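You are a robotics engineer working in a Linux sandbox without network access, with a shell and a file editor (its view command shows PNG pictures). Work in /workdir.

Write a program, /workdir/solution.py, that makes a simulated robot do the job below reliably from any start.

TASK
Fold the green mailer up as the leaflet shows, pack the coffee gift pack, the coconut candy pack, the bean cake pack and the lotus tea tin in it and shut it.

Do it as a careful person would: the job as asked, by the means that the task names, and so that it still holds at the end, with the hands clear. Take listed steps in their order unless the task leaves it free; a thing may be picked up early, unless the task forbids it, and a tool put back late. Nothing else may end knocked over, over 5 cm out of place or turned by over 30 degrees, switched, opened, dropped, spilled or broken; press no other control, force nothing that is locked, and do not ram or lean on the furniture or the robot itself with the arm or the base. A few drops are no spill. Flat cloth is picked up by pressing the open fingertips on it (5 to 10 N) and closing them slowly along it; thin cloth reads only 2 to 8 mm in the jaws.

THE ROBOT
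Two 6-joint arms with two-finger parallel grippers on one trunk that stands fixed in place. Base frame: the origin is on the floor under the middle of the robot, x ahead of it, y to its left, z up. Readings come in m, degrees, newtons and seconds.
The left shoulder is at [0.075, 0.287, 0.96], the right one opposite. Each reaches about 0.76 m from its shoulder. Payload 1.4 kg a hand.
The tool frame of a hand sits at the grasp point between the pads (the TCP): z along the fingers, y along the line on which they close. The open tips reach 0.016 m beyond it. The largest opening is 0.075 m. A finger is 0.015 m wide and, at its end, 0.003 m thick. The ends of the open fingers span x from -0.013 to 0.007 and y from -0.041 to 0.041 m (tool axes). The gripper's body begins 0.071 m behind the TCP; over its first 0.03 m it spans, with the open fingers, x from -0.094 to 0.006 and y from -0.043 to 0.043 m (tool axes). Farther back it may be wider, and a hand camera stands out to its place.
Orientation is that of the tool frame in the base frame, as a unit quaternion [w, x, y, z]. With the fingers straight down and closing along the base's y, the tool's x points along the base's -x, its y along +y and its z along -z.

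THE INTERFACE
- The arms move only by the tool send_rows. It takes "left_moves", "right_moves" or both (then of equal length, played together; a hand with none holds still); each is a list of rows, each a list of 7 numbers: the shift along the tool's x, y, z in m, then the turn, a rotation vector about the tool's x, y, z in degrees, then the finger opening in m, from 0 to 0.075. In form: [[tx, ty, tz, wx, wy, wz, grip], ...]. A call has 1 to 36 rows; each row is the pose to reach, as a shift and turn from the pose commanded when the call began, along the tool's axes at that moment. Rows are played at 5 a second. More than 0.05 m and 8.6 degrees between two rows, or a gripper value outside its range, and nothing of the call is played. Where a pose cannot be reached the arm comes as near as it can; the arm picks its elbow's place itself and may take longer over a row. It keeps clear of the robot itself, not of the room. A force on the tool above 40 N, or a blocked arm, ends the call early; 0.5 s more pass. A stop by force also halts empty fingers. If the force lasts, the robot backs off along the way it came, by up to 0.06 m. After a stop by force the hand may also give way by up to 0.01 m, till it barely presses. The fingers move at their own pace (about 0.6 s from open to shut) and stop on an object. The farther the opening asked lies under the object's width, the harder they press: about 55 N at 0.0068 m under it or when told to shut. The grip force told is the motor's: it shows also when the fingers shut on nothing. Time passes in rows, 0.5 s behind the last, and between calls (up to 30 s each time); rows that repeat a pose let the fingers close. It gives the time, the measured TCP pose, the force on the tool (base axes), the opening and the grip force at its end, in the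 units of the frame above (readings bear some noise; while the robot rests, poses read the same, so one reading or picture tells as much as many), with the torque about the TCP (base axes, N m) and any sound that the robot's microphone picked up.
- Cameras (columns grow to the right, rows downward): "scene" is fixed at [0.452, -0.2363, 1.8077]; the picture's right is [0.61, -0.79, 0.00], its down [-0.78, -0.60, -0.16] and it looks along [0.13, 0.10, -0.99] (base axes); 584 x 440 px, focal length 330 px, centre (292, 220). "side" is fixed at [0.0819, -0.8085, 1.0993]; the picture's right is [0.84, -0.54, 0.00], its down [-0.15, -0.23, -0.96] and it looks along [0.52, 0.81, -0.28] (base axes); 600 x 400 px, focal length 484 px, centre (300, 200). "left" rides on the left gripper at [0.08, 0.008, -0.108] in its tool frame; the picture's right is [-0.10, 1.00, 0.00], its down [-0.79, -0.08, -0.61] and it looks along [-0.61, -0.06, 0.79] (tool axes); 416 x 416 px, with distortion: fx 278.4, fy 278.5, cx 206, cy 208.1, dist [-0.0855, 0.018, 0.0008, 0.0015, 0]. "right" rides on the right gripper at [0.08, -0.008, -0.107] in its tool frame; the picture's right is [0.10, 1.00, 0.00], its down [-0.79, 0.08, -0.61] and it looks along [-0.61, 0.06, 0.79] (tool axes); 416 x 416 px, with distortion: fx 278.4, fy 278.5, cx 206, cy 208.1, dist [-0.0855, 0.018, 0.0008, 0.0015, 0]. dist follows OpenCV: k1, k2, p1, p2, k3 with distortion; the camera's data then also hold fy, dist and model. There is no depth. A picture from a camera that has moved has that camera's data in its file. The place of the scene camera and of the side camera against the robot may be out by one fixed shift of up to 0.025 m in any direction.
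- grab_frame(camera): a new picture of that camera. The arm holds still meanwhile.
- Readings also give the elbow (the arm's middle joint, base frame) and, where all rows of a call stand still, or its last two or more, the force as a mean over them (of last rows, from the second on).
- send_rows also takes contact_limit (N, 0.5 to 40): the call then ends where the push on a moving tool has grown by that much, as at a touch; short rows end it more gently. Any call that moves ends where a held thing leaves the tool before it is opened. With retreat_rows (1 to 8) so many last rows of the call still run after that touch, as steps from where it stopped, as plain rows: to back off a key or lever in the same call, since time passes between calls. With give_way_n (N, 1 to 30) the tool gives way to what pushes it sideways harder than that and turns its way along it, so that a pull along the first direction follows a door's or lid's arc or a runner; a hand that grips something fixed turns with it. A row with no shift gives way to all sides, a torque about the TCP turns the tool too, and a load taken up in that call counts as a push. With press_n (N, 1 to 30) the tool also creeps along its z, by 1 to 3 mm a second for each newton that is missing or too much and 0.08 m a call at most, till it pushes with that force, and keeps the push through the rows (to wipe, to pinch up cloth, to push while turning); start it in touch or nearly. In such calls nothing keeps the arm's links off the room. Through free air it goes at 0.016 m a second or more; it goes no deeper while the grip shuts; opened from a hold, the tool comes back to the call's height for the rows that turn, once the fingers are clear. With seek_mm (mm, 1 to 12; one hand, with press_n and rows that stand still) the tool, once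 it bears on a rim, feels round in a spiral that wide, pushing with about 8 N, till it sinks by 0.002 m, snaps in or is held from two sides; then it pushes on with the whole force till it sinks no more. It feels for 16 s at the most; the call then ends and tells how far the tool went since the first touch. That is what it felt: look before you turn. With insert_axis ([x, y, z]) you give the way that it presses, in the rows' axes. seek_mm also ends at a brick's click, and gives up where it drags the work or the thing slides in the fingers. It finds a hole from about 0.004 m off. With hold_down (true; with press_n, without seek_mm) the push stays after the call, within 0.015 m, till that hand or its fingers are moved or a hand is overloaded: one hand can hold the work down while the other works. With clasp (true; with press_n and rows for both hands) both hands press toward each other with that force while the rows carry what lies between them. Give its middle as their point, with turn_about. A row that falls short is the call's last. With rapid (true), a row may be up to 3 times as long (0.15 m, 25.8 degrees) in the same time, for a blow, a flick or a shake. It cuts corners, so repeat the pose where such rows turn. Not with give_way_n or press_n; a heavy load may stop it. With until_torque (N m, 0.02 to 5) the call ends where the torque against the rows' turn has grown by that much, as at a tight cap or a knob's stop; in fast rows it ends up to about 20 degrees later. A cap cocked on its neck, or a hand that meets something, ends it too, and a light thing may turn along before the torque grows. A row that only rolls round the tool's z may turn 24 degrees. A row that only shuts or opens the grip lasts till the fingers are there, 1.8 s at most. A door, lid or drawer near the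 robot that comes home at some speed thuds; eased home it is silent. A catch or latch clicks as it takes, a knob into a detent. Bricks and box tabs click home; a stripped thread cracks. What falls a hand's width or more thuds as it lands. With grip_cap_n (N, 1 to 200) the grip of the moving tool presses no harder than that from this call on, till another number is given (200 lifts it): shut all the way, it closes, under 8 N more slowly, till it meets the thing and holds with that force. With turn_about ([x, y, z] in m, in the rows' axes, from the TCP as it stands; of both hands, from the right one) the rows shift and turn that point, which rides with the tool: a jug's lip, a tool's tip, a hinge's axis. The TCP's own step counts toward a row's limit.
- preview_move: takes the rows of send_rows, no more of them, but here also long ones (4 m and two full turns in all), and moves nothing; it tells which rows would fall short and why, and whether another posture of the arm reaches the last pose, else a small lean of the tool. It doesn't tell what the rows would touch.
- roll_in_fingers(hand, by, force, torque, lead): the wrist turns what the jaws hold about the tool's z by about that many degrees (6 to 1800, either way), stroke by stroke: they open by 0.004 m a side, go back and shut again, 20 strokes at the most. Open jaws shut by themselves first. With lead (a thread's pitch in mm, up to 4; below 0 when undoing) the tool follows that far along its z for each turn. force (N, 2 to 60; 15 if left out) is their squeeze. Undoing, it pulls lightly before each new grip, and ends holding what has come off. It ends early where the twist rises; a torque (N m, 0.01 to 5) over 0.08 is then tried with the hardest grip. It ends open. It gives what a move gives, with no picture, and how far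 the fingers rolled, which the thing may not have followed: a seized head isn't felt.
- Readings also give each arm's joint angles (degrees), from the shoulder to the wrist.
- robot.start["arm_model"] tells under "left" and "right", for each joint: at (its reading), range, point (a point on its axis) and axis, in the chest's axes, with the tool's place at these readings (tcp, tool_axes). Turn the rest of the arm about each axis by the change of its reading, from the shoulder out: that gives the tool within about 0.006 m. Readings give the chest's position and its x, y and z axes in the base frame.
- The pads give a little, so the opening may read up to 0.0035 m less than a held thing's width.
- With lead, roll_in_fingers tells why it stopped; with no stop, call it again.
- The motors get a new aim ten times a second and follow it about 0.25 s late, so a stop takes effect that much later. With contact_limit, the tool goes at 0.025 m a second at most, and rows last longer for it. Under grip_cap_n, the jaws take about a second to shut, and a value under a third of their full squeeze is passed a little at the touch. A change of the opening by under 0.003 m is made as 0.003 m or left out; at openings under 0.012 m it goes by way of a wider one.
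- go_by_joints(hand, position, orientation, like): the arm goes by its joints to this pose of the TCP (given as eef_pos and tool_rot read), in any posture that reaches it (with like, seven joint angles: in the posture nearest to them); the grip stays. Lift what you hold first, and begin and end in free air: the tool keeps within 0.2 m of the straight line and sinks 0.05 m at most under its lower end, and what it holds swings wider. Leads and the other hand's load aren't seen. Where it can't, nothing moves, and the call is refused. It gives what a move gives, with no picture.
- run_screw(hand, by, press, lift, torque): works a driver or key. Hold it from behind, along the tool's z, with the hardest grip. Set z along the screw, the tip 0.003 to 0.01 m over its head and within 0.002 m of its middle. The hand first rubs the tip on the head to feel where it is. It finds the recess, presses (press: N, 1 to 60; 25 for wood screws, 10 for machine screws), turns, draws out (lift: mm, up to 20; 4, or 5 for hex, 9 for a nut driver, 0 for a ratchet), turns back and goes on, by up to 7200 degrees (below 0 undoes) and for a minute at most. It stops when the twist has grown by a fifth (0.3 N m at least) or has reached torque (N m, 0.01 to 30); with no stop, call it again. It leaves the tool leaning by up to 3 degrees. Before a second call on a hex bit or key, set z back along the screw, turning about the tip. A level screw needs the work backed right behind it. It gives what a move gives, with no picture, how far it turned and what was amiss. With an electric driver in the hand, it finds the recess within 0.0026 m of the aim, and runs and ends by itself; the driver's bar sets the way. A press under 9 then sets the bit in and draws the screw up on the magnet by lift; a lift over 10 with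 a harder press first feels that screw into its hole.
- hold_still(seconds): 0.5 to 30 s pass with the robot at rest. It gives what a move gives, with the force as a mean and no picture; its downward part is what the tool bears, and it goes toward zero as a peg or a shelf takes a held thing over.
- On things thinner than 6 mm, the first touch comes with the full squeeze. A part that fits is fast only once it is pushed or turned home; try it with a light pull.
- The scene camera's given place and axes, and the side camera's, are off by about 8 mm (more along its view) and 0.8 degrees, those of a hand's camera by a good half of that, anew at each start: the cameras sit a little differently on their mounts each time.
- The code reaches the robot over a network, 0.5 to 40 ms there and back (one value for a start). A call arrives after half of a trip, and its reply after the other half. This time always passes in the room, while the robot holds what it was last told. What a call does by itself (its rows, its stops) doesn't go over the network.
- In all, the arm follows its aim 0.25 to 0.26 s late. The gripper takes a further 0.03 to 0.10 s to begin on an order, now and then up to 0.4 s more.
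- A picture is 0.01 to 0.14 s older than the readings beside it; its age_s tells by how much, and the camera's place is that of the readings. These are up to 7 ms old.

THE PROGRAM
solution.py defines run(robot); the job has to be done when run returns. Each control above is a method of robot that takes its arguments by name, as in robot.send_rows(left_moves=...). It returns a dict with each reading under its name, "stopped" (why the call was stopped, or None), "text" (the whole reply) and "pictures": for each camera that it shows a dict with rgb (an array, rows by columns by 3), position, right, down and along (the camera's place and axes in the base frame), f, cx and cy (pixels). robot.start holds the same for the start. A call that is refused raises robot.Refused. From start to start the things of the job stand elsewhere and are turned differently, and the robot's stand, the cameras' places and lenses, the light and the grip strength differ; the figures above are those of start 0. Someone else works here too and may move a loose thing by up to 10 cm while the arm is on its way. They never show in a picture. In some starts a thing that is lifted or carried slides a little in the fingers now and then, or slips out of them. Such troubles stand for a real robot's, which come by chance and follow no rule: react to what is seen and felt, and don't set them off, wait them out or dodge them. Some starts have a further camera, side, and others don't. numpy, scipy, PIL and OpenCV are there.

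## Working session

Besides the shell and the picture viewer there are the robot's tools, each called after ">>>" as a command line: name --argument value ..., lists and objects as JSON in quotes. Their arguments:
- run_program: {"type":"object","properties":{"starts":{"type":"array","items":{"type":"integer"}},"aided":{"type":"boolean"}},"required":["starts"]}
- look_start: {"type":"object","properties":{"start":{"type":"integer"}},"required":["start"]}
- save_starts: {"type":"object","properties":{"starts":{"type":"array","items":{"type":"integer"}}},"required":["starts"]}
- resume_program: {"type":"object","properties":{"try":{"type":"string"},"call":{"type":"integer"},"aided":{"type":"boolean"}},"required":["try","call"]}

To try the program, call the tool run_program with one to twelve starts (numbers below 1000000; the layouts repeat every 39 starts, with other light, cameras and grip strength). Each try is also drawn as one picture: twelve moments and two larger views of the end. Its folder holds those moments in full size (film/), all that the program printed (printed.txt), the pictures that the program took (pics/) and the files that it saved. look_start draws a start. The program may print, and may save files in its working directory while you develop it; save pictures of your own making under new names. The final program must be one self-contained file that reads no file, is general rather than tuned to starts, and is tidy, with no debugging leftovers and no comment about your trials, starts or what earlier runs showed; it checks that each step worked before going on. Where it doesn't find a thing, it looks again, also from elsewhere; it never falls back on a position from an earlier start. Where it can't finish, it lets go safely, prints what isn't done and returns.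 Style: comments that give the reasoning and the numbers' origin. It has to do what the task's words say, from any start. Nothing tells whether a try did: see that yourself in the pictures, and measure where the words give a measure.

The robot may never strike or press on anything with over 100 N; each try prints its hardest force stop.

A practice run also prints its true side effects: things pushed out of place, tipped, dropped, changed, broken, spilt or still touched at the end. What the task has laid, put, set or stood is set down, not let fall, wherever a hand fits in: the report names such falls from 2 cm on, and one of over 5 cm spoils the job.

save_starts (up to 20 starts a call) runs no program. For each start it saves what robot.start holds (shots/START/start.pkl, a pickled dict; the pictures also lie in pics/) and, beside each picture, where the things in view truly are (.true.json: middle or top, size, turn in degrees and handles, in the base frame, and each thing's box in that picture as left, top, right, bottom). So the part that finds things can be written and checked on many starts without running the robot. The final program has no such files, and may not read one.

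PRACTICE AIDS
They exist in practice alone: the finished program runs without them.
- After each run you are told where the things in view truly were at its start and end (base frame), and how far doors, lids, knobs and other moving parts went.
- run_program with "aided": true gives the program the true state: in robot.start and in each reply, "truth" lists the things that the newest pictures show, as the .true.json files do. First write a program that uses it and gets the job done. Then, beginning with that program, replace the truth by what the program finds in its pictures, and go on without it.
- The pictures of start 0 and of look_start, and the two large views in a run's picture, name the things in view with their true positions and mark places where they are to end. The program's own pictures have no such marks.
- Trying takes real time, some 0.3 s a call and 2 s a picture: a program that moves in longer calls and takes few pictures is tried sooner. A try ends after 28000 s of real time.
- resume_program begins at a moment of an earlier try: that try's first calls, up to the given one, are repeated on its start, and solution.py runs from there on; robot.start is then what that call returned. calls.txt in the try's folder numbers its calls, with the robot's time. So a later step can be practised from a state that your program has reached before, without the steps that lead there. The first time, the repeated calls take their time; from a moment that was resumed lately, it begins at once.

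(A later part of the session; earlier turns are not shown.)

```bash
cd /workdir && cat src/f_fold.py
```

```text
# ---------------------------------------------------------------- folding

class Half:
    """Steps are written for the mailer's left half, worked by the left hand while the right one
    holds; this mirrors them for the other half."""

    def __init__(self, body, side):
        self.body, self.side, self.s = body, side, SIGN[side]
        self.worker, self.holder = body.arms[side], body.other(side)

    def aim(self, p, attitude, gap=0.0, force=(0, 0, 0), finger=0):
        """An aim in the mailer's frame. `finger` 1 or -1 picks the pad on that side of the tool's y."""
        place, mirror = self.body.mailer.place, np.array([1, self.s, 1])
        R = attitude if isinstance(attitude, np.ndarray) else lean(*attitude)
        R = place[:3, :3] @ (R * np.outer(mirror, mirror))
        return Aim(apply(place, mirror * p), R, gap, place[:3, :3] @ (mirror * force),
                   TIP + (0, self.s * finger * gap / 2, 0))

    def reached(self, arm):
        """Where the point that an arm last aimed with now is, in the mailer's frame."""
        return apply(inverse(self.body.mailer.place), arm.here(arm.aim.tip).p) * (1, self.s, 1)

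    def move(self, work=None, hold=None, **how):
        ways = {arm.side: way for arm, way in ((self.worker, work), (self.holder, hold)) if way}
        return self.body.move(**ways, **how)

    def travel(self, work=None, hold=None):
        for arm, aim in ((self.holder, hold), (self.worker, work)):
            if aim and not self.body.travel(**{arm.side: aim}):
                return False
        return True


def observe(body, **spreads):
    """Brings the mailer's place, and the creases named with their spreads, up to date by the scene
    camera. False if the picture shows it nowhere as expected."""
    picture = body.look('scene')
    fit = Fit([picture], body.mailer, place=(6, 2), folds=spreads)
    if not agrees(fit, 60):
        again = Fit([picture], search(picture, body.mailer, 130, range(-40, 41, 3)), place=(6, 2), folds=spreads)
        fit = max(fit, again, key=merit)
    log('observe', fit.matched, fit.denied, '%.0f' % apart(fit.mailer.place, body.mailer.place))
    if merit(fit) > 15:
        body.mailer = fit.mailer
    return merit(fit) > 15


def confirm(body, complaint, before, after):
    """Takes on the creases `after`, unless card still shows where only those `before` would have it."""
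    picture = body.look('scene')
    old, new = (picture.silhouette(body.mailer.but(folds)) for folds in (before, after))
    vacated = picture.evidence[old > cv2.dilate(new, np.ones((7, 7)))]
    log('confirm', complaint, (vacated > 0).sum(), (vacated < 0).sum(), vacated.size)
    if (vacated > 0).sum() > 60 + 2 * (vacated < 0).sum():
        raise Failed(complaint)
    body.mailer = body.mailer.but(after)


def survey(body):
    """Pictures of the box from the scene camera and from both hands, held before its front corners.
    From above alone, upright walls do not show well."""
    for side in SIGN:
        park(body, side)
    pictures = [body.look('scene')]
    for side, s in SIGN.items():
        arm, aims = body.arms[side], []
        for toward, distance in ((-55, 420), (-70, 420), (-45, 380), (-80, 380)):
            R = lean(s * toward, 30, s * toward)
            back = R @ (distance * unit((-0.4, 0, 1)) + (80, 0, -124))
            aims.append(Aim(apply(body.mailer.place, (10, 0, 70)) - back, R, OPEN))
        with contextlib.suppress(Failed):       # a view that is out of reach is done without
            if body.travel(rest=1, **{side: max(aims, key=lambda aim: min(8, arm.solve(aim)[2]))}):
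                pictures.append(body.look(side))
    keep(body, pictures)
    return pictures


def recognise(body, guesses=(), **spreads):
    """Fits the mailer to a survey, starting from what is expected and from these other guesses at its creases."""
    pictures = survey(body)
    fits = [Fit(pictures, body.mailer, place=(6, 2), folds=spreads)]
    for reach, turns in ((45, range(-9, 10, 3)), (150, range(-45, 46, 3))):
        fits += [Fit(pictures, search(pictures[0], body.mailer.but(guess), reach, turns), place=(6, 2), folds=spreads)
                 for guess in ({}, *guesses)]
        if merit(max(fits, key=merit)) > 0:
            break
    best = max(fits, key=merit)
    log('fits', *['%s:%d/%d' % (','.join('%.0f' % f.mailer.folds[k] for k in spreads), f.matched, f.denied) for f in fits[:9]])
    if best.matched < 150 + 1.5 * best.denied:
        raise Failed('the mailer is nowhere to be seen in a shape that can be worked on')
    body.mailer = best.mailer
    return best


def withdraw(body):
    """Takes the force off the hands, sets down what they carry, lets go and parks them."""
    for side, arm in body.arms.items():
        with contextlib.suppress(Failed):       # at the end of its reach a hand can still go by its joints
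            here = arm.here()
            if np.linalg.norm(here.p - parking(side).p) > 60:
                body.move(**{side: [here]})
                if arm.gap_command == 0 and arm.gap > 30:
                    body.move(step=10, options={'contact_limit': 8}, **{side: [here.but((TABLE + 10 - here.p[2]) * UP)]})
                loose = arm.here().but(gap=min(OPEN, arm.gap + 16))
                body.move(options={'grip_cap_n': 200}, rest=3, **{side: [loose]})
                body.move(**{side: [loose.but(15 * UP - 45 * loose.R[:, 2])]})
    for side in SIGN:
        park(body, side)


def touch_down(aim, force):
    """Aims that bring a fingertip down on a spot and load it. The last millimetres go slowly,
    since a quicker landing is read as a blow."""
    return [aim.but((0, 0, z)) for z in (8, 4.5, 2, 0)] + [aim.but(force=(0, 0, -1.5)), aim.but(force=(0, 0, -force))]


def drag(body, target):
    """Presses on two spots of the blank and drags them by up to 80 mm toward their places at the target."""
    start = body.mailer.place
    for x, tilt in itertools.product((np.clip(420 - start[0, 3], 0, 150), -40, -85), (32, 45)):
        spots = {side: np.array([x, 75 * s, CARD + 1]) for side, s in SIGN.items()}
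        share = min(1, 80 / max(np.linalg.norm(apply(target, p) - apply(start, p)) for p in spots.values()))
        goal, ways = part_way(start, target, share), {}
        for side, p in spots.items():
            # Card grips the table about as well as the fingertips grip card: it follows by 70 %.
            way = apply(goal, p) - apply(start, p)
            way = way / 0.7 + 4 * unit(way)
            first = Aim(apply(start, p) - 0.15 * way, lean(-90 * SIGN[side], tilt, 0), 0)
            last, pull = first.but(way), 2.5 * (unit(way) - UP)
            ways[side] = [first.but(25 * UP), *touch_down(first, 2.5), first.but(force=pull), last.but(force=pull),
                          last.but(force=-2.5 * UP), last, last.but(25 * UP)]
        if all(body.arms[side].solve(aim)[2] > 1 for side, way in ways.items() for aim in way):
            break
    for side, way in ways.items():
        body.travel(**{side: way[0]})
    if (body.move(**{side: way[1:-5] for side, way in ways.items()})
            and body.move(step=12, **{side: way[-5:-2] for side, way in ways.items()})):
        body.mailer.place = goal
    body.move(**{side: way[-2:] for side, way in ways.items()})


def square_up(body, target):
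    for _ in range(8):
        off = inverse(target) @ body.mailer.place
        if abs(yaw_of(off)) < 2.5 and np.abs(off[:2, 3]).max() < 9:
            return
        drag(body, target)
        observe(body)
        check('slid')
    raise Failed('the blank does not slide square')


def press(half, p, attitude, gap=0.0, force=12):
    """The holding hand pins the card to the table with its fingertips."""
    spot = half.aim((*p, CARD + 1), attitude, gap)
    half.travel(hold=spot.but((0, 0, 28)))
    half.move(hold=touch_down(spot, force))


def let_go(half, away=(0, 0, 30)):
    light = half.holder.aim.but(force=(0, 0, 0))
    away = half.aim(away, (0, 0, 0)).p - half.body.mailer.place[:3, 3]
    half.move(hold=[light.but(force=-2 * UP), light, light.but(10 * UP), light.but(away)], step=25)


def catch_edge(half, x, y, attitude, gap, push):
    """Nothing gets under a flap that lies flat on the table. So a finger is pressed against its cut
    edge, from outside along y, and takes it up by friction. Returns the finger's y and z at the touch."""
    def pad(y, z, inward=0.0, up=0.0):
        return half.aim((x, y, z), attitude, gap, (0, -inward, up), 1)

    half.travel(pad(y + 10, 30))
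    half.move([pad(y + 10, z) for z in (9, 6, 4, 2)] + [pad(y + 10, 2, 0, -1)], rest=1)
    low = half.reached(half.worker)[2]
    # A tip that slides quickly over the table rises and misses the edge; one that starts up quickly loses it.
    half.move([pad(y + 9, low, 0, -1.5), pad(y + 2, low, 2, -1.5), pad(y, low, 4, -1.5), pad(y, low, push + 1, -1.5)],
              step=1.3, rest=1)
    y = half.reached(half.worker)[1]
    half.move([pad(y, low, push)], rest=1)
    half.move([pad(y, low + 5, push, 0.3)], step=1.25)
    check('edge y %.1f z %.1f' % (y, low))
    return y, low


def lift_wing(half):
    """Bends the lid's wing up far enough for its crease to keep a bend."""
    attitude, radius = (-13, 35, 0), 140 - WING_Y
    y, low = catch_edge(half, 180, 140, attitude, 60, 6)
    half.move([half.aim((180, y - radius + radius * cos(a), low + radius * sin(a)), attitude, 60,
                        rot_x(0.6 * a) @ (0, -6, 1), 1) for a in range(10, 43, 4)], step=5)
    y, z = half.reached(half.worker)[1:]
    half.move([half.worker.aim.but(force=(0, 0, 0))]
              + [half.aim(p, attitude, 60, finger=1) for p in ((180, y + 15, z + 5), (180, 155, z + 15))], step=12)


def between(table, at):
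    """Reads a row of numbers off a table {key: row} between its keys."""
    return tuple(np.interp(at, list(table), column) for column in zip(*table.values()))


def fork(half, angle, gap, finger=1, radius=110, y=75, force=(0, 0), at=None):
    """The working hand round the lid from its side. Finger 1 is the one behind the lid; the
    force is given toward the robot and downward."""
    roll, rise = between({0: (0, -10), 20: (5, -6), 50: (35, 5), 70: (62, 15), 85: (85, 20), 115: (115, 24),
                          135: (135, 30)}, angle)
    R = rot_y(-roll) @ rot_z(-rise) @ lean(-90, np.interp(angle, (0, 20, 50, 80), (66, 75, 82, 90)), 0)
    lid = rot_y(-angle)
    p = np.array([WALL_X, y, CARD / 2]) + lid @ (radius, 0, -finger * CARD / 2)
    return half.aim(p if at is None else at, R, gap, (-force[0], 0, -force[1]), finger)


def scoop_lid(half):
    """Gets a finger under the flat lid, by way of its wing, while the other hand pins the floor."""
    press(half, (180, -40), (25, 35, 20), force=9)
    lift_wing(half)
    let_go(half)
    check('wing')
    press(half, (-10, -30), (30, 38, 60), force=10)
    half.travel(fork(half, 0, OPEN, at=(178, 160, 30)))
    half.move([fork(half, 0, OPEN, at=(178, y, z)) for y, z in ((155, 9), (150, 5.5), (145, 3.5))], step=12)
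    half.move([fork(half, 0, OPEN, at=p) for p in ((178, 110, 3.5), (172, 75, 5))], step=6)
    check('under')


def raise_lid(half):
    """Brings the lid and the back wall upright from wherever they stand; the hand stays round the lid."""
    folds = half.body.mailer.folds
    first = 0 if folds['back'] < 15 else min(85, round(folds['back']))
    if first == 0:
        scoop_lid(half)
    else:
        if folds['front'] < 35:
            press(half, (-10, -30), (30, 38, 60), force=10)
        half.travel(fork(half, first, 60, 0, y=165))
        half.move([fork(half, first, 60, 0)])
    half.move([fork(half, a, np.interp(a, (20, 80), (OPEN, 20))) for a in (*range(first + 5, 90, 5), 90)], step=15)
    check('raised')
    confirm(half.body, 'the lid was not caught', {'back': 0}, {'back': 88, 'lid': 0})


def facing(forward, tilt):
    """Jaws that close along x, the fingertips swung forward and toward the middle; the camera is outside."""
    return rot_y(-forward) @ lean(-90, tilt, -90)


def pinch(half, angle, gap=0, push=0, rise=28, y=72, radius=112):
    """The working hand square on the lid. It pushes along the lid, whose crease would buckle otherwise."""
    along = rot_y(-angle) @ (1, 0, 0)
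    return half.aim((WALL_X, y, CARD / 2) + radius * along, rot_y(-angle) @ rot_z(-rise) @ lean(-90, 90, 0), gap, -push * along)


# A wall springs back by 40 % of its fold, so it has to go to 150 degrees to stay upright. From
# 135 on its ears bear on the side flaps. Angles, and the N mm they took in pressing trials:
OVER_FOLD = ((138, 330), (143, 600), (147, 950), (151, 1350))


def crease_back_wall(half):
    """Rolls the lid over with the far hand; the near one, which can push harder, presses the wall."""
    body, near = half.body, Half(half.body, half.holder.side)
    half.move([pinch(half, 90, 20)])
    half.move([pinch(half, 90)], rest=2)
    half.move([pinch(half, 90, push=6)])
    if half.holder.aim.force.any():
        let_go(half, (-20, -40, 50))
    park(body, near.side)
    rolled = [pinch(half, a).but(force=-6 * UP) for a in range(90, 136, 5)]
    half.move(rolled, step=15, rest=1)
    body.mailer.folds['back'] = 135
    observe(body, back=3, lid=3)
    check('over')

    def on(angle, force=0.0, off=0.0):
        p = (WALL_X, 20, CARD / 2) + rot_y(-angle) @ (50, 0, -4.5 - off)
        return near.aim(p, facing(0, 22), 0, rot_y(-angle - 6) @ UP * force)

    near.travel(on(133, 0, 30))
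    near.move([on(133, 0, 4), on(134, 2)], step=5)
    for angle, torque in OVER_FOLD:
        near.move([on(angle + 2, torque / 50)], step=3, rest=2)
        check('press %d' % angle)
    near.move([on(146, 10), on(138, 3), on(133, 0, 8), on(133, 0, 40)], step=10)
    near.move([near.worker.aim.but((0, -20 * half.s, 40))])
    park(body, near.side)
    half.move([aim.but(force=-2 * UP) for aim in rolled[::-1]], step=15)
    half.move([pinch(half, 90), pinch(half, 90, 25)], rest=2)
    body.mailer.folds['back'] = 88
    observe(body, back=4, lid=3)
    check('back')
    if body.mailer.folds['back'] < 74:
        raise Failed('the back wall does not stay up')


def front_grip(near, tilt, angle, gap=0, radius=44, down=0):
    """Jaws on the front wall, which stands at this angle to the table while the floor is tilted."""
    p = (WALL_X, 20, CARD / 2) + rot_y(tilt) @ (-2 * WALL_X, 0, 0) + rot_y(angle) @ (-radius, 0, 0)
    return near.aim(p, facing(90 - angle, 22), gap, -down * UP)


def lift_front_wall(half, target):
    """The front wall lies flat and nothing gets under it. But with the back wall set, laying the lid
    back tips the floor up, and the near hand can pinch the front wall in the air. It then sets the
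    box down at the target with that wall upright."""
    body, near = half.body, Half(half.body, half.holder.side)
    folds, tilt = body.mailer.folds, 0
    bent = folds['front'] if folds['front'] > 15 else 0
    half.move([pinch(half, 75, 25, rise=20)], step=10)
    if bent < 45:
        half.move([fork(half, a, 25, -1) for a in range(65, 24, -5)], step=10, rest=1)
        confirm(body, 'the floor does not tip up', {'back': 25}, {'floor': 56, 'back': 72, 'lid': 0})
        observe(body, floor=8, back=8, lid=2)
        tilt = body.mailer.folds['floor']
        check('tipped %.0f' % tilt)
    slope = tilt + bent
    seized = [front_grip(near, tilt, slope, gap, radius).but(R=front_grip(near, tilt, max(64, slope)).R)
              for gap, radius in ((OPEN, 95), (OPEN, 44), (0, 44))]
    near.travel(seized[0])
    near.move(seized[1:2], rest=1)
    near.move(seized[2:], rest=3)
    check('gripped')
    if tilt:
        body.mailer.place = target
        lowering = ((0.8 * tilt, 66, 35), (0.6 * tilt, 68, 45), (0.45 * tilt, 72, 55), (0.27 * tilt, 76, 65), (8, 80, 72))
        near.move([front_grip(near, t, a) for t, a, _ in lowering], [fork(half, lid, 25, 0) for _, _, lid in lowering], step=12)
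    near.move([front_grip(near, tilt and 3, 82), front_grip(near, 0, 85), front_grip(near, 0, 90, down=5)],
              [pinch(half, 75, 25, rise=20)], step=4, rest=1)
    body.mailer.folds.update(floor=0, back=78)
    body.mailer.place = body.mailer.place @ pose((near.reached(near.worker)[0] + WALL_X, 0, 0))
    check('landed')
    confirm(body, 'the front wall was not caught', {'front': 0}, {'front': 90})


def crease_front_wall(half):
    """The near hand, which has the wall in its jaws, presses it over; the far one holds the box by the lid."""
    near = Half(half.body, half.holder.side)
    radius = near.reached(near.worker)[2] - CARD / 2
    half.move([pinch(half, 75, rise=20)], rest=2)
    half.move([pinch(half, 75, push=7, rise=20)])
    near.move([front_grip(near, 0, a, 0, radius, 4) for a in (96, 102, 107)], step=6, rest=1)
    check('rolled')

    def on(angle, force, forward=0, gap=40, off=0):
        """The pad that is nearer the robot, on the wall's outer face."""
        p = (-WALL_X, 20, CARD / 2) + rot_y(angle) @ (-radius - 2, 0, -CARD / 2 - off)
        return near.aim(p, facing(forward, 22), gap, rot_y(angle + 5) @ UP * force, -1)

    near.move([on(107, 4, -17, 0), on(112, 4.5, -16, 10), on(118, 5, -13, 22), on(126, 5, -8), on(134, 5.5)], step=3, rest=1)
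    check('opened')
    for angle, torque in OVER_FOLD:
        near.move([on(angle + 2, torque / radius)], step=3, rest=2)
        check('press %d' % angle)
    near.move([on(146, 10), on(138, 4), on(125, 2), on(110, 1, gap=60), on(90, 0, gap=60, off=12)], step=10)
    near.move([near.worker.aim.but((0, 0, 45))])
    # Tipping the box has bent the back wall back by some degrees; going to 108 undoes that.
    half.move([pinch(half, a, rise=rise).but(force=-down * UP) for a, rise, down in
               ((76, 20, 5), (90, 24, 6), (100, 28, 6), (108, 28, 6))], step=12, rest=1)
    check('reset')
    half.move([pinch(half, 97).but(force=-2 * UP), pinch(half, 87, rise=20), pinch(half, 87, 50, rise=20)], rest=1)
    half.move([pinch(half, 87, 50, rise=20, y=165)])
    half.body.mailer.folds.update(front=87, back=85)


def wall_grip(half, gap=0, down=0, z=38, tilt=0):
    """The holding hand on the top of the front wall; `tilt` tips the box about its back edge."""
    p = (WALL_X, -55, 0) + rot_y(tilt) @ (-2 * WALL_X, 0, z)
    return half.aim(p, rot_y(tilt - 2) @ lean(90, 46, 90), gap, -down * UP)


def hold_wall(half, down=10):
    """Pinched and pressed down, the box can neither slide nor turn."""
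    half.travel(hold=wall_grip(half, 50, z=85))
    half.move(hold=[wall_grip(half, 50)])
    half.move(hold=[wall_grip(half)], rest=2)
    half.move(hold=[wall_grip(half, down=down)])


def release_wall(half):
    light = half.holder.aim.but(force=(0, 0, 0))
    half.move(hold=[light])
    half.move(hold=[light.but(gap=40)], rest=1)
    half.move(hold=[light.but((0, -20 * half.s, 55), gap=40)])


def fold_ear(half, end):
    """Sweeps the ear at the front (end -1) or back (1) in, and on to 168 degrees; it springs back to 88.
    The fingertips stay low, where they hardly tilt the wall; at the back less so, since a wall that
    leans lifts its ear."""
    name = f'{half.side} {"front" if end < 0 else "back"} ear'

    def behind(angle, push=0.0, z=15 if end < 0 else 22, off=0, attitude=None):
        along, normal = np.array([-end * sin(angle), cos(angle), 0]), np.array([-end * cos(angle), -sin(angle), 0])
        p = (end * WALL_X, EAR_Y, z) + np.interp(angle, (20, 90), (41, 36)) * along - (4.5 + 2 * sin(angle) ** 2 + off) * normal
        forward = np.interp(angle, (0, 170), (14, -8)) if end < 0 else 25
        return half.aim(p, attitude or facing(forward, 38), 0, push * normal)

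    if end < 0:
        half.travel(behind(-35, z=65))
        half.move([behind(-35)], step=15)
        first = -30
    else:
        # The lid's wing hangs over this ear: a flatter hand has to bring it out from under it first.
        def flat(angle, push=0.0):
            return behind(angle, push, attitude=(np.interp(angle, (20, 85), (-84, -66)), 52, np.interp(angle, (20, 85), (0, 24))))
        out = np.array([0, 35 * half.s, 10])
        half.travel(flat(-35).but(out))
        half.move([flat(-35)], step=15)
        half.move([flat(a, np.interp(a, (0, 30), (0, 1.5))) for a in (*range(-30, 101, 10), 105)], step=8, rest=1)
        check('stroke')
        half.move([flat(50), flat(50).but(2 * out)], step=20)
        half.body.mailer.folds[name] = 55
        half.travel(behind(38, z=32).but(out))
        half.move([behind(38).but(out / 2), behind(42)], step=12)
        first = 50
    half.move([behind(a, np.interp(a, (0, 30), (0, 1.5))) for a in (*range(first, 161, 10), 168)], step=8, rest=1)
    check('ear')
    half.move([behind(a, off=3) for a in range(150, 89, -20)] + [behind(105, off=22, z=40).but((-end * 10, 0, 0))], step=15)
    half.body.mailer.folds[name] = 88


def sideways(angle, rise=22):
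    """Jaws round a panel that leans this far toward the robot, with the hand beside the box."""
    return rot_y(-90 - angle) @ rot_z(-rise) @ lean(-90, 90, 0)


def against(half, aims, **how):
    """The holding hand answers the working hand's sideways push, so the box stays where it is."""
    grip = half.holder.aim
    return half.move(aims, [grip.but(force=(*-aim.force[:2], grip.force[2])) for aim in aims], **how)


def flatten_wing(half):
    """Bends a wing back that stands forward, where the side flap and the goods would catch on it."""
    def before(angle, push=0.0, out=0):
        along, normal = np.array([-sin(angle), cos(angle), 0]), np.array([cos(angle), sin(angle), 0])
        return half.aim((WALL_X, WING_Y + out, 108) + 37 * along - 5 * normal, sideways(0), 0, push * normal)

    folds, grip = half.body.mailer.folds, half.holder.aim
    bent = round(folds[half.side + ' wing'])
    if bent > 3:
        last = -20 - bent // 2
        half.travel(before(bent + 25).but(-45 * before(0).R[:, 2]))
        half.move([before(bent + 25)], step=15)
        against(half, [before(a, np.interp(a, (bent - 15, bent), (2.4, 0))) for a in (*range(bent + 10, last, -10), last)],
                step=6, rest=1)
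        check('wing back')
        half.move([before(-5), before(15), before(15, out=45)], [grip], step=12)
        folds[half.side + ' wing'] = 0


def side_jaws(half, y, z, tilt, gap=0.0, force=(0, 0), forward=15):
    """The tip of the inner finger at a side wall; the hand leans forward too, to stay clear of the lid."""
    return half.aim((-20, y, z), rot_y(-forward) @ lean(-90, tilt, 0), gap, (0, *force), -1)


def raise_side(half, hold):
    """Tipping the box takes the flat side flap off the table, so the fingers can get under it.
    hold(tilt, down) is the aim of the other hand, which has the box in its jaws."""
    def under(angle, radius=None):
        radius = radius or np.interp(angle, (34, 90), (102, 106))
        return side_jaws(half, SIDE_Y + radius * cos(angle) + 4 * sin(angle), radius * sin(angle) + 1,
                         np.interp(angle, (20, 90), (45, 30)), force=(-0.6 * sin(angle), 0.6 * cos(angle)))

    outer = half.side + ' outer'
    if half.body.mailer.folds[outer] > 20:      # it has been up before and stands off the table
        half.travel(side_jaws(half, 235, 40, 60))
        half.move([side_jaws(half, 200, 14, 62), under(18, 50).but(R=side_jaws(half, 0, 0, 62).R)], [hold(0, 10)], step=10)
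        half.move([under(a, 50) for a in range(45, 91, 9)] + [under(90, 66)], step=8)
        return
    half.travel(side_jaws(half, 243, 30, 45))
    half.move(hold=[hold(0, 0)])
    half.move([side_jaws(half, 238, 8, 47)], [hold(t, 0) for t in (5, 10, 15)], step=10, rest=1)
    check('tipped')
    half.move([side_jaws(half, 216, 7, 47), under(9), under(14)], step=6)
    check('under')
    half.move([under(18), under(22), under(26)], [hold(t, 0) for t in (10, 5, 0)], step=10)
    half.move(hold=[hold(0, 10)])
    half.move([under(a) for a in range(34, 91, 8)], step=12)
    check('%s up' % half.side)
    confirm(half.body, f'the {half.side} side flap was not caught', {outer: 0}, {outer: 90})


# How a side wall and its ears stand once the tabs are in their slots.
LOCKED = {'outer': 89.5, 'top': 81, 'inner': 98.5, 'front ear': 89.5, 'back ear': 89.5}


def roll_side(half):
    """Rolls the inner wall over the ears and works its tabs into their slots, till they click."""
    def over(angle):
        """The inner wall is this far from upright. The outer finger stays behind the outer wall."""
        radius, tilt = np.interp(angle, (0, 90), (42, 36)), np.interp(angle, (90, 120, 145, 160), (30, 20, 10, 0))
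        normal = np.array([-cos(angle), -sin(angle)])
        y, z = (np.interp(angle, (0, 110), (SIDE_Y, 96.5)), 60) + radius * np.array([-sin(angle), cos(angle)]) - 3 * normal
        outside = SIDE_Y + np.interp(angle, (0, 40, 110, 160), (2, 12, 12, 4))
        force = np.interp(angle, (60, 120), (1.3, 2.5)) * normal * (angle < 100, 1)
        return side_jaws(half, y, z, tilt, max(0, outside - y) / cos(tilt), force, np.interp(angle, (100, 160), (15, 25)))

    def jaws(y, z, tilt, gap=0.0, down=0):
        return side_jaws(half, y, z, tilt, gap, (0, -down), 25)

    half.move([over(a) for a in range(10, 161, 10)], step=7)
    check('%s over' % half.side)
    # The tabs now stand on the floor, 20 degrees short. To pass over it the inner wall must rise by
    # 3 mm, and then sink by as much into the slots. Shut jaws that roll shift it against the outer wall so.
    clicks, firm, full = half.body.clicks, {'grip_cap_n': 25}, {'grip_cap_n': 200}
    for _ in range(3):
        half.move([jaws(82, 30, -20, 34)], swing=4, rest=1, options=full)
        half.move([jaws(84, 30, -20)], rest=3, options=firm)
        half.move([jaws(90, 31, -10), jaws(94, 31, 0), jaws(95, 31, 4)], swing=3, rest=1)
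        check('rolled gap %.1f' % half.worker.gap)
        if half.worker.gap < 12:
            half.move([jaws(93, 31, 2, 13)], rest=1, options=full)
            half.move([jaws(94, 31, 2)], rest=3, options=firm)
            half.move([jaws(95, 29, -20, down=4)], swing=3, rest=2)
            check('down gap %.1f' % half.worker.gap)
        if half.body.clicks > clicks:
            break
    half.move([jaws(80, 31, 0, 40)], rest=1, options=full)
    half.move([jaws(80, 85, 0, 40)])
    check('side')
    half.body.mailer.folds.update({f'{half.side} {name}': angle for name, angle in LOCKED.items()}, front=89.5, back=89.5)
    if half.body.clicks == clicks:
        raise Failed(f'the tabs of the {half.side} side do not click')
    half.body.locked.add(half.side)


def fold_side(half):
    """The first side is folded while the other hand holds the lid upright: a back wall that leans
    lifts its ear into the way. After that the finished side keeps the wall up."""
    other = Half(half.body, half.holder.side)

    def by_lid(tilt, down, gap=0, y=72):
        return pinch(other, np.interp(tilt, (0, 5, 15), (90, 71, 60)), gap, down, rise=14, y=y)

    if half.body.locked:
        hold_wall(half)
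        flatten_wing(half)
        raise_side(half, lambda tilt, down: wall_grip(half, 0, down, tilt=tilt))
        roll_side(half)
        release_wall(half)
        return
    other.travel(by_lid(3, 0, 50, 165))
    other.move([by_lid(3, 0, 50)])
    other.move([by_lid(3, 0)], rest=2)
    half.body.mailer.folds['back'] = 88
    if half.body.mailer.folds[half.side + ' wing'] > 3:
        other.move([by_lid(0, 8)])
        flatten_wing(half)
    raise_side(half, by_lid)
    roll_side(half)
    other.move([by_lid(0, 0), by_lid(1, 0), by_lid(1, 0, 50)], rest=1)
    other.move([by_lid(1, 0, 50, 165)])
    check('first side')
```

>>> run_program --starts '[36,27,29,14,17,20]' --aided true

```text
start 36: the program ran to its end; ended at 587 s after 354 calls; force stops 0; side effects: none; picture: runs/084_start36/film.png
truly, at the start (base frame, m): green mailer middle [0.478, -0.119, 0.721], turned -112.0 degrees; coffee gift pack middle [0.41, 0.221, 0.731], turned -78.0 degrees; green mailer inside top [0.482, -0.12, 0.723], turned -112.0 degrees; coconut candy pack middle [0.41, -0.427, 0.729], turned -94.0 degrees; bean cake pack middle [0.559, 0.215, 0.729], turned -79.0 degrees; lotus tea tin middle [0.535, -0.43, 0.73], turned -38.0 degrees; green mailer right inner wall middle [0.404, -0.3, 0.721], turned to 0.0 degrees (shut 90.0, open 0.0); green mailer right wall top middle [0.416, -0.271, 0.721], turned to 0.0 degrees (shut 90.0, open 0.0); green mailer right outer wall middle [0.428, -0.241, 0.721], turned to -0.0 degrees (shut 90.0, open 0.0); green mailer right back ear middle [0.509, -0.266, 0.721], turned to 0.0 degrees (shut 90.0, open 0.0); green mailer right front ear middle [0.353, -0.202, 0.721], turned to -0.0 degrees (shut 90.0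, open 0.0); green mailer right lid wing middle [0.593, -0.288, 0.721], turned to 0.0 degrees (shut 90.0, open 0.0); green mailer left front ear middle [0.448, 0.029, 0.721], turned to -0.0 degrees (shut 90.0, open 0.0); green mailer back wall middle [0.558, -0.151, 0.721], turned to -0.0 degrees (shut 90.0, open 0.0); green mailer front wall middle [0.4, -0.086, 0.721], turned to 0.0 degrees (shut 90.0, open 0.0); green mailer lid middle [0.635, -0.183, 0.721], turned to -0.0 degrees (shut 90.0, open 0.0)
truly, at the end (base frame, m): green mailer middle [0.39, -0.112, 0.721], turned -87.0 degrees; coffee gift pack middle [0.395, -0.052, 0.734], turned -3.0 degrees; green mailer inside top [0.394, -0.112, 0.723], turned -87.0 degrees; coconut candy pack middle [0.394, -0.176, 0.732], turned 9.0 degrees; bean cake pack middle [0.37, -0.114, 0.732], turned -86.0 degrees; lotus tea tin middle [0.413, -0.115, 0.733], turned -36.0 degrees; green mailer tuck flap middle [0.452, -0.109, 0.915], turned to -0.9 degrees (shut 90.0, open 0.0); green mailer left lid wing middle [0.444, 0.004, 0.835], turned to -1.6 degrees (shut 90.0, open 0.0); green mailer lid middle [0.449, -0.109, 0.834], turned to -1.0 degrees (shut 90.0, open 0.0); green mailer left wall top middle [0.386, -0.012, 0.78], turned to 81.1 degrees (shut 90.0, open 0.0); green mailer left inner wall middle [0.386, -0.015, 0.752], turned to 98.1 degrees (shut 90.0, open 0.0); green mailer left front ear middle [0.354, -0.013, 0.749], turned to 89.5 degrees (shut 90.0, open 0.0); green mailer left outer wall middle [0.385, -0.008, 0.751], turned to 89.6 degrees (shut 90.0, open 0.0); green mailer left back ear middle [0.417, -0.01, 0.749], turned to 89.5 degrees (shut 90.0, open 0.0); green mailer front wall middle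 [0.333, -0.114, 0.75], turned to 89.3 degrees (shut 90.0, open 0.0); green mailer back wall middle [0.447, -0.109, 0.751], turned to 89.2 degrees (shut 90.0, open 0.0)
truly, parts that move: green mailer right inner wall turns from 90 (shut) to 0 (open) degrees: 0 at the start, 0 to 109.2 on the way, 98.4 at the end; green mailer right wall top turns from 90 (shut) to 0 (open) degrees: 0 at the start, 0 to 97.8 on the way, 80.8 at the end; green mailer right outer wall turns from 90 (shut) to 0 (open) degrees: -0 at the start, -0 to 90.6 on the way, 89.6 at the end; green mailer right back ear turns from 90 (shut) to 0 (open) degrees: 0 at the start, -23.5 to 163 on the way, 89.5 at the end; green mailer right front ear turns from 90 (shut) to 0 (open) degrees: -0 at the start, -28.7 to 167.9 on the way, 89.5 at the end; green mailer right lid wing turns from 90 (shut) to 0 (open) degrees: 0 at the start, 0 to 0.1 on the way, 0.1 at the end; green mailer left front ear turns from 90 (shut) to 0 (open) degrees: -0 at the start, -11.8 to 169.3 on the way, 89.5 at the end; green mailer back wall turns from 90 (shut) to 0 (open) degrees: -0 at the start, -0 to 146.7 on the way, 89.2 at the end

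start 27: the program ran to its end; ended at 705 s after 409 calls; force stops 0; side effects: none; picture: runs/084_start27/film.png
truly, at the start (base frame, m): green mailer middle [0.349, -0.094, 0.721], turned -55.0 degrees; coffee gift pack middle [0.325, 0.198, 0.731], turned -109.0 degrees; green mailer inside top [0.352, -0.092, 0.723], turned -55.0 degrees; coconut candy pack middle [0.309, -0.476, 0.729], turned -110.0 degrees; bean cake pack middle [0.467, 0.186, 0.729], turned -106.0 degrees; lotus tea tin middle [0.44, -0.43, 0.73], turned 0.0 degrees; green mailer left back ear middle [0.345, 0.056, 0.721], turned to 0.0 degrees (shut 90.0, open 0.0); green mailer left outer wall middle [0.272, 0.014, 0.721], turned to -0.0 degrees (shut 90.0, open 0.0); green mailer left wall top middle [0.253, 0.04, 0.721], turned to 0.0 degrees (shut 90.0, open 0.0); green mailer left inner wall middle [0.235, 0.066, 0.721], turned to 0.0 degrees (shut 90.0, open 0.0); green mailer left lid wing middle [0.422, 0.097, 0.721], turned to 0.0 degrees (shut 90.0, open 0.0); green mailer back wall middle [0.419, -0.045, 0.721], turned to -0.0 degrees (shut 90.0, open 0.0); green mailer left front ear middle [0.208, -0.041, 0.721], turned to -0.0 degrees (shut 90.0, open 0.0); green mailer lid middle [0.487, 0.004, 0.721], turned to -0.0 degrees (shut 90.0, open 0.0); green mailer right front ear middle [0.352, -0.245, 0.721], turned to -0.0 degrees (shut 90.0, open 0.0); green mailer front wall middle [0.279, -0.144, 0.721], turned to 0.0 degrees (shut 90.0, open 0.0)
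truly, at the end (base frame, m): green mailer middle [0.432, -0.14, 0.721], turned -77.0 degrees; coffee gift pack middle [0.426, -0.08, 0.734], turned -172.0 degrees; green mailer inside top [0.436, -0.14, 0.723], turned -77.0 degrees; coconut candy pack middle [0.465, -0.201, 0.732], turned 27.0 degrees; bean cake pack middle [0.412, -0.145, 0.732], turned -77.0 degrees; lotus tea tin middle [0.457, -0.137, 0.733], turned 14.0 degrees; green mailer tuck flap middle [0.49, -0.127, 0.915], turned to -1.0 degrees (shut 90.0, open 0.0); green mailer lid middle [0.489, -0.127, 0.834], turned to -0.5 degrees (shut 90.0, open 0.0); green mailer right lid wing middle [0.511, -0.238, 0.835], turned to 11.4 degrees (shut 90.0, open 0.0); green mailer right wall top middle [0.456, -0.238, 0.78], turned to 86.1 degrees (shut 90.0, open 0.0); green mailer left lid wing middle [0.463, -0.017, 0.835], turned to -1.7 degrees (shut 90.0, open 0.0); green mailer front wall middle [0.377, -0.154, 0.75], turned to 89.0 degrees (shut 90.0, open 0.0); green mailer left wall top middle [0.409, -0.043, 0.78], turned to 83.1 degrees (shut 90.0, open 0.0); green mailer right inner wall middle [0.455, -0.234, 0.751], turned to 93.1 degrees (shut 90.0, open 0.0); green mailer back wall middle [0.488, -0.127, 0.751], turned to 89.6 degrees (shut 90.0, open 0.0); green mailer right front ear middle [0.424, -0.245, 0.75], turned to 89.5 degrees (shut 90.0, open 0.0)
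truly, parts that move: green mailer left back ear turns from 90 (shut) to 0 (open) degrees: 0 at the start, -21.2 to 162.3 on the way, 89.5 at the end; green mailer left outer wall turns from 90 (shut) to 0 (open) degrees: -0 at the start, -0 to 90.6 on the way, 89.5 at the end; green mailer left wall top turns from 90 (shut) to 0 (open) degrees: 0 at the start, 0 to 98.2 on the way, 83.1 at the end; green mailer left inner wall turns from 90 (shut) to 0 (open) degrees: 0 at the start, 0 to 114.7 on the way, 96.1 at the end; green mailer left lid wing turns from 90 (shut) to 0 (open) degrees: 0 at the start, -14 to 30.1 on the way, -1.7 at the end; green mailer back wall turns from 90 (shut) to 0 (open) degrees: -0 at the start, -0 to 145.8 on the way, 89.6 at the end; green mailer left front ear turns from 90 (shut) to 0 (open) degrees: -0 at the start, -11.3 to 168.8 on the way, 89.5 at the end; green mailer lid turns from 90 (shut) to 0 (open) degrees: -0 at the start, -11.6 to 6.3 on the way, -0.5 at the end
Setback: the jaws missed the coconut candy pack.

start 29: the program ran to its end; ended at 509 s after 291 calls; force stops 0; side effects: gift coffee is still touched; picture: runs/084_start29/film.png
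truly, at the start (base frame, m): green mailer middle [0.286, -0.133, 0.721], turned -107.0 degrees; coffee gift pack middle [0.272, 0.233, 0.731], turned -106.0 degrees; green mailer inside top [0.29, -0.135, 0.723], turned -107.0 degrees; coconut candy pack middle [0.289, -0.428, 0.729], turned -102.0 degrees; bean cake pack middle [0.388, 0.228, 0.729], turned -62.0 degrees; lotus tea tin middle [0.402, -0.398, 0.73], turned 8.0 degrees; green mailer right back ear middle [0.33, -0.277, 0.721], turned to 0.0 degrees (shut 90.0, open 0.0); green mailer left front ear middle [0.242, 0.011, 0.721], turned to -0.0 degrees (shut 90.0, open 0.0); green mailer right lid wing middle [0.416, -0.292, 0.721], turned to 0.0 degrees (shut 90.0, open 0.0); green mailer left wall top middle [0.334, 0.024, 0.721], turned to 0.0 degrees (shut 90.0, open 0.0); green mailer right inner wall middle [0.229, -0.321, 0.721], turned to 0.0 degrees (shut 90.0, open 0.0); green mailer left inner wall middle [0.344, 0.055, 0.721], turned to 0.0 degrees (shut 90.0, open 0.0); green mailer right wall top middle [0.238, -0.291, 0.721], turned to 0.0 degrees (shut 90.0, open 0.0); green mailer left outer wall middle [0.325, -0.007, 0.721], turned to -0.0 degrees (shut 90.0, open 0.0); green mailer right outer wall middle [0.247, -0.26, 0.721], turned to -0.0 degrees (shut 90.0, open 0.0); green mailer left back ear middle [0.403, -0.039, 0.721], turned to 0.0 degrees (shut 90.0, open 0.0)
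truly, at the end (base frame, m): green mailer middle [0.393, -0.094, 0.721], turned -90.0 degrees; coffee gift pack middle [0.27, 0.232, 0.731], turned -98.0 degrees; green mailer inside top [0.397, -0.094, 0.723], turned -90.0 degrees; coconut candy pack middle [0.289, -0.428, 0.729], turned -102.0 degrees; bean cake pack middle [0.388, 0.228, 0.729], turned -62.0 degrees; lotus tea tin middle [0.402, -0.398, 0.73], turned 8.0 degrees; green mailer left front ear middle [0.361, 0.007, 0.75], turned to 89.5 degrees (shut 90.0, open 0.0); green mailer left outer wall middle [0.393, 0.01, 0.751], turned to 89.6 degrees (shut 90.0, open 0.0); green mailer left wall top middle [0.393, 0.007, 0.78], turned to 80.8 degrees (shut 90.0, open 0.0); green mailer left inner wall middle [0.393, 0.003, 0.752], turned to 98.4 degrees (shut 90.0, open 0.0); green mailer left back ear middle [0.425, 0.007, 0.75], turned to 89.5 degrees (shut 90.0, open 0.0); green mailer left lid wing middle [0.453, 0.02, 0.835], turned to -1.8 degrees (shut 90.0, open 0.0); green mailer front wall middle [0.336, -0.093, 0.75], turned to 89.0 degrees (shut 90.0, open 0.0); table chilli sauce bottle middle [0.22, -0.8, 0.821], turned -160.0 degrees; green mailer right lid wing middle [0.452, -0.207, 0.835], turned to 0.1 degrees (shut 90.0, open 0.0); green mailer back wall middle [0.45, -0.094, 0.751], turned to 89.1 degrees (shut 90.0, open 0.0)
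truly, parts that move: green mailer right back ear turns from 90 (shut) to 0 (open) degrees: 0 at the start, -23.1 to 160.4 on the way, 89.5 at the end; green mailer left front ear turns from 90 (shut) to 0 (open) degrees: -0 at the start, -12.1 to 168.8 on the way, 89.5 at the end; green mailer right lid wing turns from 90 (shut) to 0 (open) degrees: 0 at the start, 0 to 0.1 on the way, 0.1 at the end; green mailer left wall top turns from 90 (shut) to 0 (open) degrees: 0 at the start, 0 to 98.1 on the way, 80.8 at the end; green mailer right inner wall turns from 90 (shut) to 0 (open) degrees: 0 at the start, 0 to 110.7 on the way, 98.8 at the end; green mailer left inner wall turns from 90 (shut) to 0 (open) degrees: 0 at the start, 0 to 111 on the way, 98.4 at the end; green mailer right wall top turns from 90 (shut) to 0 (open) degrees: 0 at the start, -0.1 to 97.8 on the way, 80.4 at the end; green mailer left outer wall turns from 90 (shut) to 0 (open) degrees: -0 at the start, -0 to 90.5 on the way, 89.6 at the end
Setback: the coffee gift pack is not where it was seen.

start 14: the program ran to its end; ended at 791 s after 467 calls; force stops 0; side effects: none; picture: runs/084_start14/film.png
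truly, at the start (base frame, m): green mailer middle [0.28, -0.048, 0.721], turned -82.0 degrees; coffee gift pack middle [0.275, 0.26, 0.731], turned -74.0 degrees; green mailer inside top [0.284, -0.048, 0.723], turned -82.0 degrees; coconut candy pack middle [0.288, -0.347, 0.729], turned -82.0 degrees; bean cake pack middle [0.39, 0.299, 0.729], turned -100.0 degrees; lotus tea tin middle [0.387, -0.379, 0.73], turned -24.0 degrees; green mailer left wall top middle [0.258, 0.115, 0.721], turned to 0.0 degrees (shut 90.0, open 0.0); green mailer left outer wall middle [0.262, 0.083, 0.721], turned to -0.0 degrees (shut 90.0, open 0.0); green mailer left inner wall middle [0.254, 0.146, 0.721], turned to 0.0 degrees (shut 90.0, open 0.0); green mailer right outer wall middle [0.298, -0.18, 0.721], turned to -0.0 degrees (shut 90.0, open 0.0); green mailer right wall top middle [0.302, -0.212, 0.721], turned to 0.0 degrees (shut 90.0, open 0.0); green mailer left front ear middle [0.18, 0.064, 0.721], turned to -0.0 degrees (shut 90.0, open 0.0); green mailer left back ear middle [0.347, 0.087, 0.721], turned to 0.0 degrees (shut 90.0, open 0.0); green mailer right inner wall middle [0.307, -0.243, 0.721], turned to 0.0 degrees (shut 90.0, open 0.0); green mailer right front ear middle [0.214, -0.183, 0.721], turned to -0.0 degrees (shut 90.0, open 0.0); green mailer right back ear middle [0.38, -0.161, 0.721], turned to 0.0 degrees (shut 90.0, open 0.0)
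truly, at the end (base frame, m): green mailer middle [0.428, -0.073, 0.721], turned -91.0 degrees; coffee gift pack middle [0.44, -0.014, 0.734], turned -7.0 degrees; green mailer inside top [0.432, -0.073, 0.723], turned -91.0 degrees; coconut candy pack middle [0.434, -0.134, 0.732], turned 6.0 degrees; bean cake pack middle [0.411, -0.073, 0.732], turned -90.0 degrees; lotus tea tin middle [0.453, -0.076, 0.733], turned -25.0 degrees; green mailer tuck flap middle [0.49, -0.074, 0.915], turned to -0.9 degrees (shut 90.0, open 0.0); green mailer left lid wing middle [0.489, 0.04, 0.835], turned to -2.1 degrees (shut 90.0, open 0.0); green mailer lid middle [0.487, -0.074, 0.834], turned to -1.0 degrees (shut 90.0, open 0.0); green mailer left wall top middle [0.429, 0.027, 0.78], turned to 80.2 degrees (shut 90.0, open 0.0); green mailer left inner wall middle [0.429, 0.023, 0.752], turned to 99.0 degrees (shut 90.0, open 0.0); green mailer left outer wall middle [0.429, 0.03, 0.751], turned to 89.6 degrees (shut 90.0, open 0.0); green mailer left front ear middle [0.397, 0.027, 0.749], turned to 89.5 degrees (shut 90.0, open 0.0); green mailer left back ear middle [0.461, 0.027, 0.749], turned to 89.5 degrees (shut 90.0, open 0.0); green mailer front wall middle [0.371, -0.073, 0.75], turned to 89.3 degrees (shut 90.0, open 0.0); green mailer back wall middle [0.485, -0.074, 0.751], turned to 89.3 degrees (shut 90.0, open 0.0)
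truly, parts that move: green mailer left wall top turns from 90 (shut) to 0 (open) degrees: 0 at the start, 0 to 98.2 on the way, 80.2 at the end; green mailer left outer wall turns from 90 (shut) to 0 (open) degrees: -0 at the start, -0 to 90.5 on the way, 89.6 at the end; green mailer left inner wall turns from 90 (shut) to 0 (open) degrees: 0 at the start, 0 to 110.7 on the way, 99 at the end; green mailer right outer wall turns from 90 (shut) to 0 (open) degrees: -0 at the start, -0 to 90.5 on the way, 89.6 at the end; green mailer right wall top turns from 90 (shut) to 0 (open) degrees: 0 at the start, 0 to 98.1 on the way, 80.7 at the end; green mailer left front ear turns from 90 (shut) to 0 (open) degrees: -0 at the start, -17.7 to 168.4 on the way, 89.5 at the end; green mailer left back ear turns from 90 (shut) to 0 (open) degrees: 0 at the start, -26.3 to 164.4 on the way, 89.5 at the end; green mailer right inner wall turns from 90 (shut) to 0 (open) degrees: 0 at the start, 0 to 109.3 on the way, 98.5 at the end

start 17: the program ran to its end; ended at 630 s after 381 calls; force stops 0; side effects: none; picture: runs/084_start17/film.png
truly, at the start (base frame, m): green mailer middle [0.363, -0.196, 0.721], turned -57.0 degrees; coffee gift pack middle [0.345, 0.175, 0.731], turned -81.0 degrees; green mailer inside top [0.366, -0.194, 0.723], turned -57.0 degrees; coconut candy pack middle [0.327, -0.423, 0.729], turned -106.0 degrees; bean cake pack middle [0.475, 0.179, 0.729], turned -120.0 degrees; lotus tea tin middle [0.443, -0.467, 0.73], turned 9.0 degrees; green mailer left inner wall middle [0.255, -0.032, 0.721], turned to 0.0 degrees (shut 90.0, open 0.0); green mailer left wall top middle [0.272, -0.058, 0.721], turned to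 0.0 degrees (shut 90.0, open 0.0); green mailer left outer wall middle [0.29, -0.086, 0.721], turned to -0.0 degrees (shut 90.0, open 0.0); green mailer left back ear middle [0.365, -0.046, 0.721], turned to 0.0 degrees (shut 90.0, open 0.0); green mailer right front ear middle [0.361, -0.347, 0.721], turned to -0.0 degrees (shut 90.0, open 0.0); green mailer front wall middle [0.292, -0.243, 0.721], turned to 0.0 degrees (shut 90.0, open 0.0); green mailer left front ear middle [0.224, -0.138, 0.721], turned to -0.0 degrees (shut 90.0, open 0.0); green mailer right outer wall middle [0.436, -0.307, 0.721], turned to -0.0 degrees (shut 90.0, open 0.0); green mailer left lid wing middle [0.443, -0.008, 0.721], turned to 0.0 degrees (shut 90.0, open 0.0); green mailer right wall top middle [0.453, -0.334, 0.721], turned to 0.0 degrees (shut 90.0, open 0.0)
truly, at the end (base frame, m): green mailer middle [0.406, -0.136, 0.721], turned -89.0 degrees; coffee gift pack middle [0.413, -0.075, 0.734], turned -6.0 degrees; green mailer inside top [0.41, -0.136, 0.723], turned -89.0 degrees; coconut candy pack middle [0.414, -0.2, 0.732], turned 7.0 degrees; bean cake pack middle [0.386, -0.137, 0.732], turned -89.0 degrees; lotus tea tin middle [0.436, -0.139, 0.733], turned 11.0 degrees; green mailer tuck flap middle [0.468, -0.135, 0.915], turned to -1.0 degrees (shut 90.0, open 0.0); green mailer left lid wing middle [0.465, -0.022, 0.835], turned to -1.9 degrees (shut 90.0, open 0.0); green mailer lid middle [0.465, -0.135, 0.834], turned to -1.1 degrees (shut 90.0, open 0.0); green mailer left wall top middle [0.405, -0.036, 0.78], turned to 81.0 degrees (shut 90.0, open 0.0); green mailer left inner wall middle [0.405, -0.04, 0.752], turned to 98.2 degrees (shut 90.0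, open 0.0); green mailer left front ear middle [0.373, -0.036, 0.749], turned to 89.5 degrees (shut 90.0, open 0.0); green mailer left outer wall middle [0.405, -0.032, 0.751], turned to 89.6 degrees (shut 90.0, open 0.0); green mailer left back ear middle [0.437, -0.035, 0.749], turned to 89.5 degrees (shut 90.0, open 0.0); green mailer front wall middle [0.349, -0.137, 0.75], turned to 89.3 degrees (shut 90.0, open 0.0); green mailer back wall middle [0.463, -0.135, 0.751], turned to 89.3 degrees (shut 90.0, open 0.0)
truly, parts that move: green mailer left inner wall turns from 90 (shut) to 0 (open) degrees: 0 at the start, 0 to 119.1 on the way, 98.2 at the end; green mailer left wall top turns from 90 (shut) to 0 (open) degrees: 0 at the start, 0 to 98.3 on the way, 81 at the end; green mailer left outer wall turns from 90 (shut) to 0 (open) degrees: -0 at the start, -0 to 90.4 on the way, 89.6 at the end; green mailer left back ear turns from 90 (shut) to 0 (open) degrees: 0 at the start, -21.7 to 167.1 on the way, 89.5 at the end; green mailer right front ear turns from 90 (shut) to 0 (open) degrees: -0 at the start, -27.7 to 168.4 on the way, 89.5 at the end; green mailer front wall turns from 90 (shut) to 0 (open) degrees: 0 at the start, 0 to 149.3 on the way, 89.3 at the end; green mailer left front ear turns from 90 (shut) to 0 (open) degrees: -0 at the start, -11.3 to 168.5 on the way, 89.5 at the end; green mailer right outer wall turns from 90 (shut) to 0 (open) degrees: -0 at the start, -0 to 90.6 on the way, 89.6 at the end
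Setback: the bean cake pack slipped out of the fingers.

start 20: the program ran to its end; ended at 707 s after 425 calls; force stops 0; side effects: none; picture: runs/084_start20/film.png
truly, at the start (base frame, m): green mailer middle [0.417, -0.059, 0.721], turned -118.0 degrees; coffee gift pack middle [0.314, 0.207, 0.731], turned -76.0 degrees; green mailer inside top [0.42, -0.061, 0.723], turned -118.0 degrees; coconut candy pack middle [0.308, -0.478, 0.729], turned -102.0 degrees; bean cake pack middle [0.457, 0.218, 0.729], turned -69.0 degrees; lotus tea tin middle [0.454, -0.439, 0.73], turned -6.0 degrees; green mailer left front ear middle [0.401, 0.09, 0.721], turned to -0.0 degrees (shut 90.0, open 0.0); green mailer front wall middle [0.341, -0.019, 0.721], turned to 0.0 degrees (shut 90.0, open 0.0); green mailer right inner wall middle [0.325, -0.233, 0.721], turned to 0.0 degrees (shut 90.0, open 0.0); green mailer right wall top middle [0.34, -0.205, 0.721], turned to 0.0 degrees (shut 90.0, open 0.0); green mailer right outer wall middle [0.355, -0.176, 0.721], turned to -0.0 degrees (shut 90.0, open 0.0); green mailer left outer wall middle [0.479, 0.058, 0.721], turned to -0.0 degrees (shut 90.0, open 0.0); green mailer right front ear middle [0.284, -0.13, 0.721], turned to -0.0 degrees (shut 90.0, open 0.0); green mailer right back ear middle [0.433, -0.209, 0.721], turned to 0.0 degrees (shut 90.0, open 0.0); green mailer left wall top middle [0.494, 0.087, 0.721], turned to 0.0 degrees (shut 90.0, open 0.0); green mailer left inner wall middle [0.509, 0.115, 0.721], turned to 0.0 degrees (shut 90.0, open 0.0)
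truly, at the end (base frame, m): green mailer middle [0.403, -0.135, 0.721], turned -89.0 degrees; coffee gift pack middle [0.41, -0.076, 0.734], turned -5.0 degrees; green mailer inside top [0.407, -0.135, 0.723], turned -89.0 degrees; coconut candy pack middle [0.408, -0.197, 0.732], turned 8.0 degrees; bean cake pack middle [0.383, -0.136, 0.732], turned -91.0 degrees; lotus tea tin middle [0.426, -0.14, 0.733], turned -5.0 degrees; green mailer tuck flap middle [0.465, -0.134, 0.915], turned to -1.0 degrees (shut 90.0, open 0.0); green mailer left lid wing middle [0.46, -0.021, 0.835], turned to -2.2 degrees (shut 90.0, open 0.0); green mailer lid middle [0.462, -0.134, 0.834], turned to -0.9 degrees (shut 90.0, open 0.0); green mailer left wall top middle [0.401, -0.035, 0.78], turned to 81.0 degrees (shut 90.0, open 0.0); green mailer left inner wall middle [0.401, -0.039, 0.752], turned to 98.2 degrees (shut 90.0, open 0.0); green mailer left outer wall middle [0.401, -0.032, 0.751], turned to 89.6 degrees (shut 90.0, open 0.0); green mailer left front ear middle [0.369, -0.036, 0.749], turned to 89.5 degrees (shut 90.0, open 0.0); green mailer left back ear middle [0.433, -0.034, 0.749], turned to 89.5 degrees (shut 90.0, open 0.0); green mailer front wall middle [0.346, -0.136, 0.75], turned to 89.3 degrees (shut 90.0, open 0.0); green mailer back wall middle [0.46, -0.134, 0.751], turned to 89.2 degrees (shut 90.0, open 0.0)
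truly, parts that move: green mailer left front ear turns from 90 (shut) to 0 (open) degrees: -0 at the start, -10.5 to 167.8 on the way, 89.5 at the end; green mailer front wall turns from 90 (shut) to 0 (open) degrees: 0 at the start, 0 to 149 on the way, 89.3 at the end; green mailer right inner wall turns from 90 (shut) to 0 (open) degrees: 0 at the start, 0 to 111.7 on the way, 98.6 at the end; green mailer right wall top turns from 90 (shut) to 0 (open) degrees: 0 at the start, 0 to 95.3 on the way, 80.6 at the end; green mailer right outer wall turns from 90 (shut) to 0 (open) degrees: -0 at the start, -0 to 90.6 on the way, 89.6 at the end; green mailer left outer wall turns from 90 (shut) to 0 (open) degrees: -0 at the start, -0 to 90.5 on the way, 89.6 at the end; green mailer right front ear turns from 90 (shut) to 0 (open) degrees: -0 at the start, -26.9 to 168.8 on the way, 89.5 at the end; green mailer right back ear turns from 90 (shut) to 0 (open) degrees: 0 at the start, -22.2 to 162.2 on the way, 89.5 at the end
Setback: the jaws missed the lotus tea tin.
```

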